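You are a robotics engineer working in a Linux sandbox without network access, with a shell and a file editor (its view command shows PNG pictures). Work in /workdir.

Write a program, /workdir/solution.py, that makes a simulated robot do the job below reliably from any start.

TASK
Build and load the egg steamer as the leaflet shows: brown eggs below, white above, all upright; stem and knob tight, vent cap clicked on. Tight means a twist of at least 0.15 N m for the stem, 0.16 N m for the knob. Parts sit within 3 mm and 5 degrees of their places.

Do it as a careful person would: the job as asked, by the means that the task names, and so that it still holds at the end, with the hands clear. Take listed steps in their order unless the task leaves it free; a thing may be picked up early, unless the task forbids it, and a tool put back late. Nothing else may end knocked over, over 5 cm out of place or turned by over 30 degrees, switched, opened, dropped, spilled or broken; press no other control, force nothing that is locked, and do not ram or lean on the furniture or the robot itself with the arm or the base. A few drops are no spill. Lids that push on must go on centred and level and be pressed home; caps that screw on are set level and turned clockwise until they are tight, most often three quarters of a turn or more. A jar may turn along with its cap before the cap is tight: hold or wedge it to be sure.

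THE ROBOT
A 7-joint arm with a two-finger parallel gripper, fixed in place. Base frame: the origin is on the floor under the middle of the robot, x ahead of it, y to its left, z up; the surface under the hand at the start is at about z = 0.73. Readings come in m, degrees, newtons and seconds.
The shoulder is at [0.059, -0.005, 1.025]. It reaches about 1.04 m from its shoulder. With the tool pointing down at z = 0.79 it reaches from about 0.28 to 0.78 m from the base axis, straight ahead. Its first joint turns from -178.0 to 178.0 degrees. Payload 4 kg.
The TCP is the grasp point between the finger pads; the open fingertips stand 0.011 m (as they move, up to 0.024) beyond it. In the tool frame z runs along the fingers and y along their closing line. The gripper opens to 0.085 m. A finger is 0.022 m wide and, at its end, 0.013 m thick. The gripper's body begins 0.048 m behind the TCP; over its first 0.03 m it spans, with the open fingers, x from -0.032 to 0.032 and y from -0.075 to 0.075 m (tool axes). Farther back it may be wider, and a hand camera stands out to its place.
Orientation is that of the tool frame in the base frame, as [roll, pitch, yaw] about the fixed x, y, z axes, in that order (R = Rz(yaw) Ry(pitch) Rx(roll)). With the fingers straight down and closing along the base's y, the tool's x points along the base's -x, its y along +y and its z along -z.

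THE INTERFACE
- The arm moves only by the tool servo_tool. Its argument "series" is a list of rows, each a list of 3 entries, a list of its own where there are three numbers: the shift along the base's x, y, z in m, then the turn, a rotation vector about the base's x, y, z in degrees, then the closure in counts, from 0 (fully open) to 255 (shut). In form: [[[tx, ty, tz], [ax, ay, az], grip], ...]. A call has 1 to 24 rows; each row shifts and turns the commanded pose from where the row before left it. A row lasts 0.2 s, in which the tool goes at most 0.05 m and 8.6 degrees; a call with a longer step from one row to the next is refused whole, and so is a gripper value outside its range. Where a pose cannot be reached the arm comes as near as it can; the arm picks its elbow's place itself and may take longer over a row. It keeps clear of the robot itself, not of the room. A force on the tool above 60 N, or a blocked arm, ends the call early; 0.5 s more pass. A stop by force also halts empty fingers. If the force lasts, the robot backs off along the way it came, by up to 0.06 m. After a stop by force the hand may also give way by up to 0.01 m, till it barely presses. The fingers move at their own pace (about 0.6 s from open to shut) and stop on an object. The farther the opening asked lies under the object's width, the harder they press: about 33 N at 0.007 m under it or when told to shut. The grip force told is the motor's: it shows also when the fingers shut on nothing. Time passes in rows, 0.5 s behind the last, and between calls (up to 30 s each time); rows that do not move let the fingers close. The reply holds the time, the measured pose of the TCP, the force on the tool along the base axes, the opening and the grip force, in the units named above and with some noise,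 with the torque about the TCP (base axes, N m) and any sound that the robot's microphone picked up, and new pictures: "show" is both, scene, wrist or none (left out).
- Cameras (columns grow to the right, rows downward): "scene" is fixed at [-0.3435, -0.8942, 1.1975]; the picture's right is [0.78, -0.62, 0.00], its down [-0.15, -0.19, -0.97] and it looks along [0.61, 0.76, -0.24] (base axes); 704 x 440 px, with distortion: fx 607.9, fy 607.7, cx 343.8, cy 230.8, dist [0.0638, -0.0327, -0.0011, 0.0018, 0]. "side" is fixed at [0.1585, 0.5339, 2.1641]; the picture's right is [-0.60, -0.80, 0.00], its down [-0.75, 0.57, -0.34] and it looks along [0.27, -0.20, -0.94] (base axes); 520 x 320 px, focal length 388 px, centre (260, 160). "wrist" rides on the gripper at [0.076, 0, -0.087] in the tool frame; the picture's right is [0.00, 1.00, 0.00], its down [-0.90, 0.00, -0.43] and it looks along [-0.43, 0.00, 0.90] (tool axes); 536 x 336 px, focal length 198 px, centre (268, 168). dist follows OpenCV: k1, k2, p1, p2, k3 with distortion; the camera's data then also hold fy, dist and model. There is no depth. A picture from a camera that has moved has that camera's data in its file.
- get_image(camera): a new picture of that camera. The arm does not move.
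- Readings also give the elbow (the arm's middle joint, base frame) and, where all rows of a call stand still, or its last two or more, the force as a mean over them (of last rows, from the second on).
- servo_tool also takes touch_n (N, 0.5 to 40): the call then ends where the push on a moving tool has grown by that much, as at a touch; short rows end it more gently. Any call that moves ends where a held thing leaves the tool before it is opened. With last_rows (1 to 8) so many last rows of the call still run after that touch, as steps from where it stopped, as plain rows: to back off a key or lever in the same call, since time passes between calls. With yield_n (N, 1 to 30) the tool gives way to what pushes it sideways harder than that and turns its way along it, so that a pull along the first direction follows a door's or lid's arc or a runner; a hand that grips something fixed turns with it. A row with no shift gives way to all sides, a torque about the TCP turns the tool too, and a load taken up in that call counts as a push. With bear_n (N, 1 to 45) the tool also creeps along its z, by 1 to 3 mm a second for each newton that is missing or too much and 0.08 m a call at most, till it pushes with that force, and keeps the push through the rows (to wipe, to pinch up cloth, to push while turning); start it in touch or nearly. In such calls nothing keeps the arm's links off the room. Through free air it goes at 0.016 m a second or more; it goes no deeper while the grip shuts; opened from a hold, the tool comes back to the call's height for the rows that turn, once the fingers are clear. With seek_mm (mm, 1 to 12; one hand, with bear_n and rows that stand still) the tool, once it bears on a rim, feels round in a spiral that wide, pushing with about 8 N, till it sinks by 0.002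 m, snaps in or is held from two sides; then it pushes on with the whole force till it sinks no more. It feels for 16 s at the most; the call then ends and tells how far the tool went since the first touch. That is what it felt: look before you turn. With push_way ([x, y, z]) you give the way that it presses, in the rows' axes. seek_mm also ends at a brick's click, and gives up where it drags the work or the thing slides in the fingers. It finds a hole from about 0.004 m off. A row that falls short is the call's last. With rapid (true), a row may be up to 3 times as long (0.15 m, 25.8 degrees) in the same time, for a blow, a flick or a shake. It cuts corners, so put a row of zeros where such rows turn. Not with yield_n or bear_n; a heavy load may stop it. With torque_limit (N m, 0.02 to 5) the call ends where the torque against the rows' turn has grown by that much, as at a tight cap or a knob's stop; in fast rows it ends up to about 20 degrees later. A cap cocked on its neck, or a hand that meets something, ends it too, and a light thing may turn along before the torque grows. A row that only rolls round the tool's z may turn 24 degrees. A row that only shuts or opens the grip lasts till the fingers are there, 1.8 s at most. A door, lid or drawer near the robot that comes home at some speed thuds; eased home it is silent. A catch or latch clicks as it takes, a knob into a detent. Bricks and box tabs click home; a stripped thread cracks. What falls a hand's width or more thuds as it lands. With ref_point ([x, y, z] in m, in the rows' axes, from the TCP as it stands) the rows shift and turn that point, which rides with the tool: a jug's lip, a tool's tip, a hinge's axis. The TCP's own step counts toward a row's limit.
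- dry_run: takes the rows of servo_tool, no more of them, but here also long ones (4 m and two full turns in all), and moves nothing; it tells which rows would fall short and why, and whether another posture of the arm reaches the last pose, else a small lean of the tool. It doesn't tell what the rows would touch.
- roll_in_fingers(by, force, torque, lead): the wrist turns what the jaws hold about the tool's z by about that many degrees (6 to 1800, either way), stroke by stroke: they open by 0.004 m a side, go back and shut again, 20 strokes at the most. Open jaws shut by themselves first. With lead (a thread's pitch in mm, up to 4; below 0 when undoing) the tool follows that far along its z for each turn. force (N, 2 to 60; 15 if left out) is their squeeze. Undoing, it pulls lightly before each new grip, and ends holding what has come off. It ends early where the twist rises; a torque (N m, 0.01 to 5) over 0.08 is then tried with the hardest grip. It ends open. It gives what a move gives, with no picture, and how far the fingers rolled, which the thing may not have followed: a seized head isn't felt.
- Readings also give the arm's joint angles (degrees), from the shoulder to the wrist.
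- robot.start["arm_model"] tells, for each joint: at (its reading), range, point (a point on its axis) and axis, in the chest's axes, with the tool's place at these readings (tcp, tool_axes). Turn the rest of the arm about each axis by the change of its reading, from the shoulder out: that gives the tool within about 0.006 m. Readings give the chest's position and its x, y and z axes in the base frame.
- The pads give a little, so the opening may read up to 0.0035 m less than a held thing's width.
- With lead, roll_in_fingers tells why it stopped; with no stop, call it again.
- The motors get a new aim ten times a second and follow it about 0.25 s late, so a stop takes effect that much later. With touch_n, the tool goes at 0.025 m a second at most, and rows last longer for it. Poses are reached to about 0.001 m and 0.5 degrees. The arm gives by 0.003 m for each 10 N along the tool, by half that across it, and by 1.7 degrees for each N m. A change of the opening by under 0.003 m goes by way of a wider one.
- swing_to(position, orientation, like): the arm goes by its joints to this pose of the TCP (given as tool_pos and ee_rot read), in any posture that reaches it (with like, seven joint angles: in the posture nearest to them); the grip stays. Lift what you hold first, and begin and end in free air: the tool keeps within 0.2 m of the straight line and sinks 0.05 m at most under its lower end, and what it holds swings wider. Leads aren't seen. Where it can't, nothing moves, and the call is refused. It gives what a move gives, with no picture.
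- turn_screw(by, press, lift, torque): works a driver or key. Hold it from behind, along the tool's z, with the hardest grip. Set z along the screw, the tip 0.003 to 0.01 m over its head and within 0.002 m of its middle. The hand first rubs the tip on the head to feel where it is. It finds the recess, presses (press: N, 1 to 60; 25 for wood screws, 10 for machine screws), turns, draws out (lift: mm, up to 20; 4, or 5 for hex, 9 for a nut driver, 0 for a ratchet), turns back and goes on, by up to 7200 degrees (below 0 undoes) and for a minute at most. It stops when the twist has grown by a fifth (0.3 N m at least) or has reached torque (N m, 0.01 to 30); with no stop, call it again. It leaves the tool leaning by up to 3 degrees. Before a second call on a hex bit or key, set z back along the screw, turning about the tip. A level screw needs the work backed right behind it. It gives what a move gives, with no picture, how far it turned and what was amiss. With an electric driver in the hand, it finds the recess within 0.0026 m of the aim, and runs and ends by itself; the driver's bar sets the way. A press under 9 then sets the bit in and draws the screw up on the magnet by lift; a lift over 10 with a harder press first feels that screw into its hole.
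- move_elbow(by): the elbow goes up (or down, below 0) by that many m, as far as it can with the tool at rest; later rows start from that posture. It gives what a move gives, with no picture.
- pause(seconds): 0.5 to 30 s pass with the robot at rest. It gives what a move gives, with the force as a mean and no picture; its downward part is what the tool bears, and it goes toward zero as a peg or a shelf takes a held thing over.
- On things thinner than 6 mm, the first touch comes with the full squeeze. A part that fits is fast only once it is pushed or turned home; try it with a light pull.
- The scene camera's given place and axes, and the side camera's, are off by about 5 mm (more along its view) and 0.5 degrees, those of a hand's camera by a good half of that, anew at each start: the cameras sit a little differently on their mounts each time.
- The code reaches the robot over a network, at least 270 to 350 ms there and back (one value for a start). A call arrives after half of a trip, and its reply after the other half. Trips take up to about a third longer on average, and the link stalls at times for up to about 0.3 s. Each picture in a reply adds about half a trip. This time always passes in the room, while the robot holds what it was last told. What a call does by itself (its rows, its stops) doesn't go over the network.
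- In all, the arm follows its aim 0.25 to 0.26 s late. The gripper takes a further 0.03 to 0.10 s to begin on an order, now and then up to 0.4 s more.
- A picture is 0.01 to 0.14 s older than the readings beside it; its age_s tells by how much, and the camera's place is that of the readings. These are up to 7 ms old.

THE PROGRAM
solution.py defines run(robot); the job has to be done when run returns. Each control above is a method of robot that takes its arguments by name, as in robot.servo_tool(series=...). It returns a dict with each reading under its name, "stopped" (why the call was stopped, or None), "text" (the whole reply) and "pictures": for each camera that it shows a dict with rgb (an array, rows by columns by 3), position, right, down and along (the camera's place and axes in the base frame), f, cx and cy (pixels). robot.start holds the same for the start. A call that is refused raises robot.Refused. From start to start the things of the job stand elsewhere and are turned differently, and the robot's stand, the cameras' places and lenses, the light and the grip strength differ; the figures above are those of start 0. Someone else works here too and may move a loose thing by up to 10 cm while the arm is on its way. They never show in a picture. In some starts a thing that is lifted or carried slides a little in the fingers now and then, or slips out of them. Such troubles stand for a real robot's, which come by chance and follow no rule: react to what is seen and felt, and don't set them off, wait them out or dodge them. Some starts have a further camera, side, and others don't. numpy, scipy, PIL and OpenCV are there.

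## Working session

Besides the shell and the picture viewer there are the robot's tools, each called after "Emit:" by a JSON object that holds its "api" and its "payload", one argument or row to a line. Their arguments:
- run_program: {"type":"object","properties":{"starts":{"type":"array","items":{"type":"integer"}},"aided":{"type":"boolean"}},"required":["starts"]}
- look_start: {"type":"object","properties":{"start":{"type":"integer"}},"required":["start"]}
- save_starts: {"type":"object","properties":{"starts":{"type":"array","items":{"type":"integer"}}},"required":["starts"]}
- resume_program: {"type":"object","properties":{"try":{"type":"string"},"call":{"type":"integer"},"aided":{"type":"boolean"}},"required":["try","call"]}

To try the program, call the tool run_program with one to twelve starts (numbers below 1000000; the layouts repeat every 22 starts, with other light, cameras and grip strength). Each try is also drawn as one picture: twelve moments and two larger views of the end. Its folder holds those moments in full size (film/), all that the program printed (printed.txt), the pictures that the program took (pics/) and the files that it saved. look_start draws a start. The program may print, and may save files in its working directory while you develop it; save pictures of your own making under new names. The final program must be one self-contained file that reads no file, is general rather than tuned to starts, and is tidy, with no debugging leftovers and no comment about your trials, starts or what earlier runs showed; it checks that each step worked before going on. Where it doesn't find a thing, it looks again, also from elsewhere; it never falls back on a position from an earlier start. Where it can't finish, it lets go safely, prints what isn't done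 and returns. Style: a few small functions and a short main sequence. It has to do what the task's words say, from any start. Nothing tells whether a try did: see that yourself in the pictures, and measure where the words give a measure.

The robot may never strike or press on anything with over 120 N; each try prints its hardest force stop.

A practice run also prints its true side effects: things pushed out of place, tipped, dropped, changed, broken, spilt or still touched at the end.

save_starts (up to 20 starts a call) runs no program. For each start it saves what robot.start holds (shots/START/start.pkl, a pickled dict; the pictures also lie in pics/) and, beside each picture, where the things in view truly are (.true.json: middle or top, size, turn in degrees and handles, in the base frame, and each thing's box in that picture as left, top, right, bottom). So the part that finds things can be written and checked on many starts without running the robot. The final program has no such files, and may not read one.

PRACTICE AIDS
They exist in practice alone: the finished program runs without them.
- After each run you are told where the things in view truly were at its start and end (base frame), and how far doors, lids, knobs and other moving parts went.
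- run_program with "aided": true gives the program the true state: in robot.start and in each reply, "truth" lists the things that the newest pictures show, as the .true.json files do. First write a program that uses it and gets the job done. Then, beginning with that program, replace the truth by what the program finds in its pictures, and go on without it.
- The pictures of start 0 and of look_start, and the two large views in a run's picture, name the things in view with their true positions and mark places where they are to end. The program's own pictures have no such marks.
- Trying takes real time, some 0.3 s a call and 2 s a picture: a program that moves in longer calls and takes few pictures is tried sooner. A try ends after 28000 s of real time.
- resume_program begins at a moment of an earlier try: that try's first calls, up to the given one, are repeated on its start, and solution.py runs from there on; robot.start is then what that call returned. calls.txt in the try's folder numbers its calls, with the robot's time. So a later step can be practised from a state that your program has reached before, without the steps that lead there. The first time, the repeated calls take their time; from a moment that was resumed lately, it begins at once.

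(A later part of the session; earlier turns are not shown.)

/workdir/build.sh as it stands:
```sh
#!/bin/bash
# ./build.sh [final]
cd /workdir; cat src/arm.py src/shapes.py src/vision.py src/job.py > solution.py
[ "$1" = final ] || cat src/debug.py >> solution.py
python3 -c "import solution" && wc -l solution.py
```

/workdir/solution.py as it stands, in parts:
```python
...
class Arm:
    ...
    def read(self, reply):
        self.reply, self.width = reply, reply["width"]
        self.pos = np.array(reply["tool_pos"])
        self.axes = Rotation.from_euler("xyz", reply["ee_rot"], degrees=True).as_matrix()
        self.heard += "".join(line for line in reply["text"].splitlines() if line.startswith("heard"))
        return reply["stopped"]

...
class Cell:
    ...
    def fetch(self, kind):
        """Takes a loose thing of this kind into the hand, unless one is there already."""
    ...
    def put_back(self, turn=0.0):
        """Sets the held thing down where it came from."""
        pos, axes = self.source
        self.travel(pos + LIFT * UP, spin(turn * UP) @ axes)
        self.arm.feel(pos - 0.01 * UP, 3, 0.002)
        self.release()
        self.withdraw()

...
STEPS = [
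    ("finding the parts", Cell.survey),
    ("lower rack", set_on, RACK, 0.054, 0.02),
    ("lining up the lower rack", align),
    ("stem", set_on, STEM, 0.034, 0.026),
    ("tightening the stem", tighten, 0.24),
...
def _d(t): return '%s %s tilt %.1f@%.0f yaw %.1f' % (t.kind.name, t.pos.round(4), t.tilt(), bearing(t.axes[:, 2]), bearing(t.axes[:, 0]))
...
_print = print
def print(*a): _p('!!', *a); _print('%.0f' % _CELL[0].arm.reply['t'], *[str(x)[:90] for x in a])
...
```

Emit:
{"api": "resume_program", "payload": {
  "try": "032_start114",
  "call": 231,
  "aided": true
}}

```text
start 114: the program ran to its end; ended at 1948 s after 887 calls; force stops 0; side effects: none; picture: runs/033_start114/film.png
truly, at the start (base frame, m): steamer pan middle [0.519, 0.094, 0.757], turned -88.0 degrees; egg rack middle [0.722, 0.45, 0.741], turned 70.0 degrees; egg rack middle [0.751, 0.115, 0.741], turned -93.0 degrees; large egg middle [0.471, 0.464, 0.765], turned -90.0 degrees; large egg middle [0.412, 0.475, 0.758], turned -176.0 degrees; large egg middle [0.471, 0.338, 0.765], turned -90.0 degrees; large egg middle [0.471, 0.275, 0.765], turned -90.0 degrees; large egg middle [0.533, 0.536, 0.758], turned -97.0 degrees; large egg middle [0.535, 0.401, 0.765], turned -90.0 degrees; large egg middle [0.398, 0.341, 0.758], turned 108.0 degrees; large egg middle [0.535, 0.275, 0.765], turned -90.0 degrees; steamer dome middle [0.69, -0.178, 0.81], turned 106.0 degrees; stem middle [0.491, -0.088, 0.769], turned 39.0 degrees; knob middle [0.547, -0.115, 0.74], turned 2.0 degrees; vent cap middle [0.448, -0.178, 0.737], turned 175.0 degrees
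truly, at the end (base frame, m): steamer pan middle [0.519, 0.094, 0.757], turned -88.0 degrees; egg rack middle [0.722, 0.45, 0.741], turned 70.0 degrees; egg rack middle [0.519, 0.093, 0.761], turned -172.0 degrees; large egg middle [0.487, 0.05, 0.768], turned -3.0 degrees; large egg middle [0.476, 0.125, 0.768], turned 74.0 degrees; large egg middle [0.562, 0.061, 0.768], turned -88.0 degrees; large egg middle [0.552, 0.136, 0.768], turned -162.0 degrees; large egg middle [0.533, 0.536, 0.758], turned -97.0 degrees; large egg middle [0.534, 0.402, 0.765], turned -90.0 degrees; large egg middle [0.398, 0.341, 0.758], turned 108.0 degrees; large egg middle [0.534, 0.276, 0.765], turned -90.0 degrees; steamer dome middle [0.69, -0.178, 0.81], turned 106.0 degrees; stem middle [0.491, -0.088, 0.769], turned 39.0 degrees; knob middle [0.547, -0.115, 0.74], turned 2.0 degrees; vent cap middle [0.448, -0.178, 0.737], turned 175.0 degrees; leaflet middle [0.957, 0.078, 0.863], turned -88.0 degrees
1154 Setback: the arm was stopped (stopped in row 2: the held thing left the tool; the commande
1585 Setback: the brown eggs do not all stand upright
wall 1890
```

```bash
cd /workdir; ls runs/033_start114; sed -n '60,75p;228,233p' runs/033_start114/calls.txt | cut -c1-150; echo; sed -n '60,75p;228,233p' runs/032_start114/calls.txt | cut -c1-150; sed 's/ q \[[^]]*\]//' runs/033_start114/trace.txt | grep -E "!!|===|grasp head|fit (load_eggs|update 2v [0-9]t q [0-9.]+ rack)" | cut -c1-170 | head -50
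```

```text
calls.txt
film
film.png
log0.pkl
log1.pkl
log2.pkl
pics
printed.txt
solution.py
states.pkl
trace.txt
60 114.2 s get_image
61 118.3 s servo_tool
62 119.3 s servo_tool
63 120.3 s servo_tool
64 121.2 s servo_tool
65 122.3 s servo_tool
66 123.3 s servo_tool
67 125.1 s servo_tool
68 126.5 s servo_tool
69 129.0 s servo_tool
70 130.1 s servo_tool
71 132.3 s servo_tool
72 133.3 s servo_tool
73 133.6 s get_image
74 136.6 s servo_tool
75 137.4 s servo_tool
228 387.8 s get_image
229 391.2 s servo_tool
230 392.2 s servo_tool
231 392.5 s get_image
232 398.3 s servo_tool
233 401.5 s servo_tool

60 116.6 s get_image
61 120.6 s servo_tool
62 121.6 s servo_tool
63 122.7 s servo_tool
64 123.7 s servo_tool
65 124.7 s servo_tool
66 125.7 s servo_tool
67 127.7 s servo_tool
68 129.1 s servo_tool
69 131.6 s servo_tool
70 132.8 s servo_tool
71 135.2 s servo_tool
72 136.2 s servo_tool
73 136.5 s get_image
74 139.5 s servo_tool
75 140.5 s servo_tool
228 478.8 s get_image
229 482.2 s servo_tool
230 483.2 s servo_tool
231 483.5 s get_image
232 488.0 s servo_tool
233 489.0 s servo_tool
 392.5 === step 5 brown eggs after call 0
 406.7   fit update 2v 3t q 0.42 rack [0.518  0.0942 0.7498] tilt 0.0@0 yaw 2.3 TRUE [0.519, 0.094, 0.761] yaw -171.0 tilt 0
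 416.3   grasp heading 101 tilt 0
 474.1   fit update 2v 4t q 0.43 rack [0.5178 0.0943 0.7496] tilt 0.0@0 yaw 8.4 TRUE [0.519, 0.094, 0.762] yaw -174.0 tilt 5
 484.0   grasp heading -68 tilt 0
 533.3   fit update 2v 5t q 0.46 rack [0.5174 0.0936 0.7502] tilt 0.0@0 yaw 6.6 TRUE [0.519, 0.094, 0.762] yaw -174.0 tilt 5
 544.7   grasp heading -80 tilt 10
 611.3   fit update 2v 6t q 0.41 rack [0.5176 0.0944 0.7531] tilt 0.0@0 yaw 6.3 TRUE [0.519, 0.093, 0.761] yaw -173.0 tilt 2
 622.4   grasp heading -38 tilt 0
 688.6   fit load_eggs 4v 1t q 0.77 brown egg [0.5524 0.1368 0.7649] tilt 1.7@-143 yaw -76.9 TRUE [0.553, 0.136, 0.768] yaw -163.0 tilt 2
 688.6   fit load_eggs 4v 1t q 0.82 brown egg [0.5613 0.0615 0.7651] tilt 5.8@106 yaw -0.0 TRUE [0.562, 0.061, 0.768] yaw -94.0 tilt 4
 688.6   fit load_eggs 4v 1t q 0.71 brown egg [0.4768 0.1278 0.7652] tilt 5.3@-1 yaw 149.4 TRUE [0.477, 0.127, 0.768] yaw -27.0 tilt 4
 688.6   fit load_eggs 4v 1t q 0.81 brown egg [0.4861 0.0528 0.7657] tilt 9.6@40 yaw 28.5 TRUE [0.487, 0.053, 0.768] yaw -57.0 tilt 10
 699.1   fit update 2v 3t q 0.54 rack [0.5186 0.0945 0.75  ] tilt 0.0@0 yaw 4.7 TRUE [0.519, 0.094, 0.761] yaw -173.0 tilt 0
 707.1   grasp heading 34 tilt 0
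 756.2   fit update 2v 4t q 0.58 rack [0.5188 0.0949 0.7498] tilt 0.0@0 yaw 5.8 TRUE [0.519, 0.094, 0.761] yaw -172.0 tilt 0
 764.6   grasp heading 121 tilt 0
 819.8   fit update 2v 5t q 0.53 rack [0.5188 0.0946 0.7497] tilt 0.0@0 yaw 8.3 TRUE [0.519, 0.094, 0.761] yaw -171.0 tilt 0
 827.8   grasp heading -52 tilt 0
 880.5   fit update 2v 6t q 0.51 rack [0.5184 0.0945 0.7503] tilt 0.0@0 yaw 9.4 TRUE [0.519, 0.094, 0.761] yaw -171.0 tilt 0
 889.2   grasp heading 28 tilt 0
 951.0   fit load_eggs 4v 1t q 0.76 brown egg [0.4859 0.0504 0.7652] tilt 2.9@15 yaw 59.9 TRUE [0.486, 0.05, 0.768] yaw -25.0 tilt 3
 951.0   fit load_eggs 4v 1t q 0.77 brown egg [0.4744 0.1256 0.7653] tilt 4.3@3 yaw 149.1 TRUE [0.475, 0.125, 0.768] yaw -25.0 tilt 3
 951.0   fit load_eggs 4v 1t q 0.78 brown egg [0.561  0.0618 0.765 ] tilt 2.7@97 yaw -1.4 TRUE [0.561, 0.062, 0.768] yaw -92.0 tilt 2
 951.0   fit load_eggs 4v 1t q 0.71 brown egg [0.5495 0.137  0.7652] tilt 5.6@-140 yaw -78.8 TRUE [0.55, 0.137, 0.768] yaw -161.0 tilt 5
 961.3   fit update 2v 6t q 0.61 rack [0.5177 0.094  0.7497] tilt 0.0@0 yaw 8.6 TRUE [0.518, 0.093, 0.761] yaw -171.0 tilt 0
 969.7   grasp heading 28 tilt 0
1031.5   fit load_eggs 4v 1t q 0.76 brown egg [0.4867 0.0499 0.7653] tilt 2.7@12 yaw 60.9 TRUE [0.487, 0.05, 0.768] yaw -24.0 tilt 3
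1031.5   fit load_eggs 4v 1t q 0.73 brown egg [0.4741 0.125  0.7653] tilt 3.1@-13 yaw 151.3 TRUE [0.475, 0.125, 0.768] yaw -24.0 tilt 3
1031.5   fit load_eggs 4v 1t q 0.78 brown egg [0.5615 0.0623 0.7649] tilt 2.0@84 yaw -2.0 TRUE [0.562, 0.062, 0.767] yaw -92.0 tilt 1
1031.5   fit load_eggs 4v 1t q 0.75 brown egg [0.549  0.1373 0.7655] tilt 6.5@-127 yaw -75.3 TRUE [0.549, 0.137, 0.768] yaw -159.0 tilt 6
1041.9   fit update 2v 6t q 0.64 rack [0.5181 0.094  0.7493] tilt 0.0@0 yaw 9.1 TRUE [0.518, 0.093, 0.761] yaw -171.0 tilt 0
1050.3   grasp heading 29 tilt 0
1113.7   fit load_eggs 4v 1t q 0.78 brown egg [0.488  0.049  0.7652] tilt 2.0@-19 yaw 61.5 TRUE [0.488, 0.049, 0.768] yaw -22.0 tilt 2
1113.7   fit load_eggs 4v 1t q 0.73 brown egg [0.4732 0.1237 0.7654] tilt 3.3@4 yaw 153.4 TRUE [0.474, 0.123, 0.768] yaw -22.0 tilt 3
1113.7   fit load_eggs 4v 1t q 0.81 brown egg [0.5626 0.0638 0.765 ] tilt 1.3@108 yaw -1.8 TRUE [0.563, 0.063, 0.767] yaw -90.0 tilt 1
1113.7   fit load_eggs 4v 1t q 0.80 brown egg [0.5479 0.1384 0.7652] tilt 6.2@-102 yaw -77.6 TRUE [0.548, 0.138, 0.768] yaw -157.0 tilt 4
1124.2   fit update 2v 6t q 0.62 rack [0.518  0.0939 0.7496] tilt 0.0@0 yaw 11.5 TRUE [0.518, 0.093, 0.761] yaw -169.0 tilt 0
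1132.7   grasp heading 42 tilt 0
1153.6 !! Setback: the arm was stopped (stopped in row 2: the held thing left the tool; the commanded pose is now the measured one)
1174.0   fit update 2v 6t q 0.55 rack [0.5182 0.094  0.7494] tilt 0.0@0 yaw 11.7 TRUE [0.518, 0.093, 0.761] yaw -168.0 tilt 0
1182.4   grasp heading 80 tilt 0
1235.5   fit update 2v 6t q 0.51 rack [0.5203 0.0949 0.7511] tilt 0.0@0 yaw 10.5 TRUE [0.518, 0.093, 0.761] yaw -170.0 tilt 0
1243.9   grasp heading 35 tilt 0
1308.2   fit load_eggs 4v 1t q 0.75 brown egg [0.4875 0.0506 0.7659] tilt 14.5@45 yaw 61.3 TRUE [0.488, 0.051, 0.768] yaw -24.0 tilt 17
1308.2   fit load_eggs 4v 1t q 0.71 brown egg [0.4738 0.1248 0.7653] tilt 3.1@10 yaw 149.9 TRUE [0.474, 0.124, 0.767] yaw -24.0 tilt 1
1308.2   fit load_eggs 4v 1t q 0.77 brown egg [0.5619 0.0626 0.765 ] tilt 1.8@96 yaw -5.9 TRUE [0.562, 0.062, 0.767] yaw -91.0 tilt 1
1308.2   fit load_eggs 4v 1t q 0.77 brown egg [0.5489 0.1374 0.7657] tilt 7.1@-119 yaw -17.3 TRUE [0.549, 0.137, 0.768] yaw -165.0 tilt 6
1318.4   fit update 2v 3t q 0.51 rack [0.5182 0.0935 0.7522] tilt 0.0@0 yaw 9.3 TRUE [0.518, 0.093, 0.761] yaw -170.0 tilt 0
1326.5   grasp heading -128 tilt 0
```

```bash
cd /workdir && ./build.sh && cat >> solution.py <<'EOF'

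# test: plan as if there were no holder, so that the felt bump has to deal with it
HOLDER = 0.0
def _try_egg(cell):
    spots = np.array([[.414, .35], [.462, .4506], [.4645, .495], [.412, .475]])
    eggs = [t for t in cell.things if t.kind in EGGS and t.pos[2] < cell.camera.table + .029]
    egg = min(eggs, key=lambda t: np.linalg.norm(spots - t.pos[:2], axis=1).min())
    loose = cell.loose; cell.loose = lambda kind: [egg]
    cell.fetch(egg.kind); _print('got', _d(egg)); cell.put_back()
STEPS[1:] = [("egg", _try_egg)]
EOF
```

```text
1242 solution.py
```

Emit:
{"api": "run_program", "payload": {
  "starts": [109,100,101],
  "aided": true
}}

```text
start 109: the program ran to its end; ended at 188 s after 87 calls; force stops 0; side effects: none; picture: runs/034_start109/film.png
truly, at the start (base frame, m): steamer pan middle [0.518, 0.092, 0.757], turned -84.0 degrees; egg rack middle [0.759, 0.429, 0.741], turned 98.0 degrees; egg rack middle [0.727, 0.208, 0.741], turned -97.0 degrees; large egg middle [0.498, 0.532, 0.758], turned -4.0 degrees; large egg middle [0.609, 0.554, 0.758], turned 153.0 degrees; large egg middle [0.621, 0.366, 0.758], turned 24.0 degrees; large egg middle [0.471, 0.275, 0.765], turned -90.0 degrees; large egg middle [0.423, 0.527, 0.758], turned 64.0 degrees; large egg middle [0.396, 0.458, 0.758], turned -1.0 degrees; large egg middle [0.412, 0.348, 0.758], turned 7.0 degrees; large egg middle [0.609, 0.455, 0.758], turned 1.0 degrees; steamer dome middle [0.611, -0.228, 0.81], turned -91.0 degrees; stem middle [0.449, -0.188, 0.769], turned 177.0 degrees; knob middle [0.597, -0.1, 0.74], turned -15.0 degrees; vent cap middle [0.67, 0.07, 0.737], turned -47.0 degrees; egg holder middle [0.503, 0.37, 0.74], turned -90.0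 degrees
truly, at the end (base frame, m): steamer pan middle [0.518, 0.092, 0.757], turned -84.0 degrees; egg rack middle [0.759, 0.429, 0.741], turned 98.0 degrees; egg rack middle [0.727, 0.208, 0.741], turned -97.0 degrees; large egg middle [0.498, 0.532, 0.758], turned -4.0 degrees; large egg middle [0.609, 0.554, 0.758], turned 153.0 degrees; large egg middle [0.621, 0.366, 0.758], turned 24.0 degrees; large egg middle [0.471, 0.275, 0.765], turned -90.0 degrees; large egg middle [0.423, 0.527, 0.758], turned 64.0 degrees; large egg middle [0.396, 0.458, 0.758], turned -1.0 degrees; large egg middle [0.41, 0.349, 0.758], turned 7.0 degrees; large egg middle [0.609, 0.455, 0.758], turned 1.0 degrees; steamer dome middle [0.611, -0.228, 0.81], turned -91.0 degrees; stem middle [0.449, -0.188, 0.769], turned 177.0 degrees; knob middle [0.597, -0.1, 0.74], turned -15.0 degrees; vent cap middle [0.67, 0.07, 0.737], turned -47.0 degrees; egg holder middle [0.503, 0.37, 0.74], turned -90.0 degrees
got white egg [0.4137 0.349  0.8147] tilt 0.5@-113 yaw 0.3
wall 253

start 100: the program ran to its end; ended at 179 s after 84 calls; force stops 0; side effects: none; picture: runs/034_start100/film.png
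truly, at the start (base frame, m): steamer pan middle [0.588, 0.13, 0.757], turned -90.0 degrees; egg rack middle [0.81, 0.483, 0.741], turned 81.0 degrees; egg rack middle [0.766, 0.27, 0.741], turned -90.0 degrees; large egg middle [0.521, 0.515, 0.765], turned -90.0 degrees; large egg middle [0.557, 0.586, 0.758], turned -83.0 degrees; large egg middle [0.521, 0.389, 0.765], turned -90.0 degrees; large egg middle [0.461, 0.448, 0.758], turned -91.0 degrees; large egg middle [0.585, 0.515, 0.765], turned -90.0 degrees; large egg middle [0.585, 0.452, 0.765], turned -90.0 degrees; large egg middle [0.585, 0.389, 0.765], turned -90.0 degrees; large egg middle [0.585, 0.326, 0.765], turned -90.0 degrees; steamer dome middle [0.739, -0.123, 0.81], turned 81.0 degrees; stem middle [0.746, 0.052, 0.769], turned 8.0 degrees; knob middle [0.521, -0.044, 0.74], turned -130.0 degrees; vent cap middle [0.508, -0.191, 0.737], turned 42.0 degrees; red checked towel middle [0.561, -0.374, 0.75]
truly, at the end (base frame, m): steamer pan middle [0.588, 0.13, 0.757], turned -90.0 degrees; egg rack middle [0.81, 0.483, 0.741], turned 81.0 degrees; egg rack middle [0.766, 0.27, 0.741], turned -90.0 degrees; large egg middle [0.521, 0.515, 0.765], turned -90.0 degrees; large egg middle [0.557, 0.586, 0.758], turned -83.0 degrees; large egg middle [0.521, 0.389, 0.765], turned -90.0 degrees; large egg middle [0.461, 0.448, 0.758], turned -92.0 degrees; large egg middle [0.585, 0.515, 0.765], turned -90.0 degrees; large egg middle [0.585, 0.452, 0.765], turned -90.0 degrees; large egg middle [0.585, 0.389, 0.765], turned -90.0 degrees; large egg middle [0.585, 0.326, 0.765], turned -90.0 degrees; steamer dome middle [0.739, -0.123, 0.81], turned 81.0 degrees; stem middle [0.746, 0.052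, 0.769], turned 8.0 degrees; knob middle [0.521, -0.044, 0.74], turned -130.0 degrees; vent cap middle [0.508, -0.191, 0.737], turned 42.0 degrees; egg holder middle [0.553, 0.42, 0.74], turned -90.0 degrees
130 Setback: the hand met something at the brown egg
got brown egg [0.462  0.4485 0.8177] tilt 0.0@-91 yaw -3.3
wall 234

start 101: the program ran to its end; ended at 196 s after 91 calls; force stops 0; side effects: none; picture: runs/034_start101/film.png
truly, at the start (base frame, m): steamer pan middle [0.537, 0.133, 0.757], turned 82.0 degrees; egg rack middle [0.795, 0.53, 0.741], turned -158.0 degrees; egg rack middle [0.78, 0.27, 0.741], turned -92.0 degrees; large egg middle [0.464, 0.494, 0.758], turned -87.0 degrees; large egg middle [0.521, 0.451, 0.765], turned -90.0 degrees; large egg middle [0.521, 0.388, 0.765], turned -90.0 degrees; large egg middle [0.521, 0.325, 0.765], turned -90.0 degrees; large egg middle [0.565, 0.576, 0.758], turned -119.0 degrees; large egg middle [0.585, 0.451, 0.765], turned -90.0 degrees; large egg middle [0.585, 0.388, 0.765], turned -90.0 degrees; large egg middle [0.585, 0.325, 0.765], turned -90.0 degrees; steamer dome middle [0.734, -0.126, 0.81], turned -100.0 degrees; stem middle [0.502, -0.239, 0.769], turned 48.0 degrees; knob middle [0.596, -0.134, 0.74], turned -13.0 degrees; vent cap middle [0.56, -0.068, 0.737], turned -5.0 degrees
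truly, at the end (base frame, m): steamer pan middle [0.537, 0.133, 0.757], turned 82.0 degrees; egg rack middle [0.795, 0.53, 0.741], turned -158.0 degrees; egg rack middle [0.78, 0.27, 0.741], turned -92.0 degrees; large egg middle [0.463, 0.492, 0.758], turned -87.0 degrees; large egg middle [0.521, 0.451, 0.765], turned -90.0 degrees; large egg middle [0.521, 0.388, 0.765], turned -90.0 degrees; large egg middle [0.521, 0.325, 0.765], turned -90.0 degrees; large egg middle [0.565, 0.576, 0.758], turned -119.0 degrees; large egg middle [0.585, 0.451, 0.765], turned -90.0 degrees; large egg middle [0.585, 0.388, 0.765], turned -90.0 degrees; large egg middle [0.585, 0.325, 0.765], turned -90.0 degrees; steamer dome middle [0.734, -0.126, 0.81], turned -100.0 degrees; stem middle [0.502, -0.239, 0.769], turned 48.0 degrees; knob middle [0.596, -0.134, 0.74], turned -13.0 degrees; vent cap middle [0.56, -0.068, 0.737], turned -5.0 degrees; egg holder middle [0.553, 0.42, 0.74], turned -90.0 degrees
143 Setback: the hand met something at the brown egg
got brown egg [0.4625 0.4936 0.8155] tilt 0.1@-98 yaw 1.9
wall 251
```

```bash
cd /workdir && rm -rf src_v8 && cp -r src src_v8 && ./build.sh final && awk 'length>120{print FNR": "length}' solution.py; grep -n -i -E "start[0-9 ]|truth|debug|pickle|open\(|trial|TODO" solution.py; python3 - <<'EOF'
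import ast,re
src=open('/workdir/solution.py').read();tree=ast.parse(src)
names=[n.name for n in ast.walk(tree) if isinstance(n,(ast.FunctionDef,ast.ClassDef))]+[t.id for n in tree.body if isinstance(n,ast.Assign) for x in n.targets for t in ast.walk(x) if isinstance(t,ast.Name)]
print('unused:',[n for n in names if len(re.findall(r'\b'+n+r'\b',src))<2])
print('longest:',sorted([(n.end_lineno-n.lineno+1,n.name) for n in ast.walk(tree) if isinstance(n,ast.FunctionDef)])[-6:])
EOF
sed -n '/# ---- picking and placing/,/def clasp/p' solution.py
```

```text
1157 solution.py
1107:        arm.feel(start + 0.003 * UP, 8, 0.0005)
1109:        arm.feel(start - 0.002 * UP, 5, 0.0005)
1149:    cell, todo = Cell(robot), list(STEPS)
1151:        while todo:
1152:            attempt(cell, *todo[0][1:])
1153:            todo.pop(0)
1154:    if todo:
1155:        print("Not done:", ", ".join(step[0] for step in todo))
unused: ['run']
longest: [(20, 'lower'), (21, 'press_cap'), (23, 'survey'), (25, 'seat_egg'), (28, 'set_on'), (31, 'fit')]
    # ---- picking and placing

    def awkward(self, load, pos, axes, obstacles):
        """The cost of a low pose: the arm's strain on the way up from it and how near the hand comes to things."""
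        hand = pos + hand_points(load.kind.grip[0] + SPARE) @ axes.T
        gap = min([thing.gap(hand).min() for thing in obstacles] + [1.0])
        reach = max(strain(p, axes) for p in (pos, pos + LIFT * UP, self.raised(pos + LIFT * UP, axes, load)))
        return limit(reach) + limit(max(0.016 - gap, 0) ** 2 / 0.012**2)

    def obstacles(self, thing, pos):
        """What the hand must keep clear of with the thing at `pos`; what lies right under that does not count."""
        return [other for other in self.besides([thing]) if other.gap(pos) < 0.2
                and (other.kind in EGGS or np.linalg.norm((other.pos - pos)[:2]) > 0.01)]

    def clutter(self, thing, pos, axes, views):
        """The cost of a grasp for those of the hand's lowest points that no view shows to lie in free air."""
        width, _, floor = thing.kind.grip
        hand = pos + hand_points(width + SPARE) @ axes.T
        cost = 5 * blocked(views, "low", hand[np.argsort(hand[:, 2])[:200]])
        if thing.pos[2] + floor < self.camera.table + HOLDER:
            tips = pos + footprint(width + SPARE) @ axes.T
            cost += 15 * (blocked(views, "flat", tips) - blocked(views, "low", tips))
        return cost

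    def plan_grasp(self, thing, views):
        """The way of the hand that suits the arm, the neighbours and whatever else is seen to stand there."""
        axis, obstacles, plans = thing.axes[:, 2], self.obstacles(thing, thing.pos), []
        for heading in bearing(axis) + np.arange(0.0, 360.0, 10.0):
            for tilt in range(-40, 41, 10):
                axes = hand_axes(heading, tilt)
                pos = grasp_point(thing, axes)
                slant = between(axes[:, 2], -axis)
                cost = (tilt / 60) ** 2 + (slant / 60) ** 2 + 40 * (axes[:, 1] @ axis) ** 2
                cost += 10 * (slant > SLANT and thing.kind not in EGGS)
                cost += 2 * sum(abs(axes[:, 1] @ line) > 0.85 for line in self.bumps)
                plans.append((cost + self.awkward(thing, pos, axes, obstacles), pos, axes))
        if not self.in_steamer(thing):
            plans = [(cost + self.clutter(thing, pos, axes, self.overview + views), pos, axes)
                     for cost, pos, axes in sorted(plans, key=lambda plan: plan[0])[:80]]
        cost, _, axes = min(plans, key=lambda plan: plan[0])
        if cost > 40:
            raise Trouble(f"there is no room to take the {thing.kind.name}")
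        return axes

    def reach(self, thing, axes, views):
        """Brings the open fingers round the thing; less deep where they keep meeting something."""
        arm = self.arm
        arm.fingers(thing.kind.grip[0] + SPARE)
        self.travel(grasp_point(thing, axes) + LIFT * UP, axes)
        self.confirm(thing, views)
        pos = grasp_point(thing, arm.axes) + 0.006 * (len(self.bumps) > 1) * UP
        touched = arm.feel(pos + 0.003 * UP, 5)
        if not touched:
            arm.settle(pos)
        if touched or arm.force() > 2.5:
            self.bumps.append(arm.axes[:, 1])
            raise Trouble(f"the hand met something at the {thing.kind.name}")
        self.bumps = []

    def clasp(self, kind, squeeze=0.008):
```

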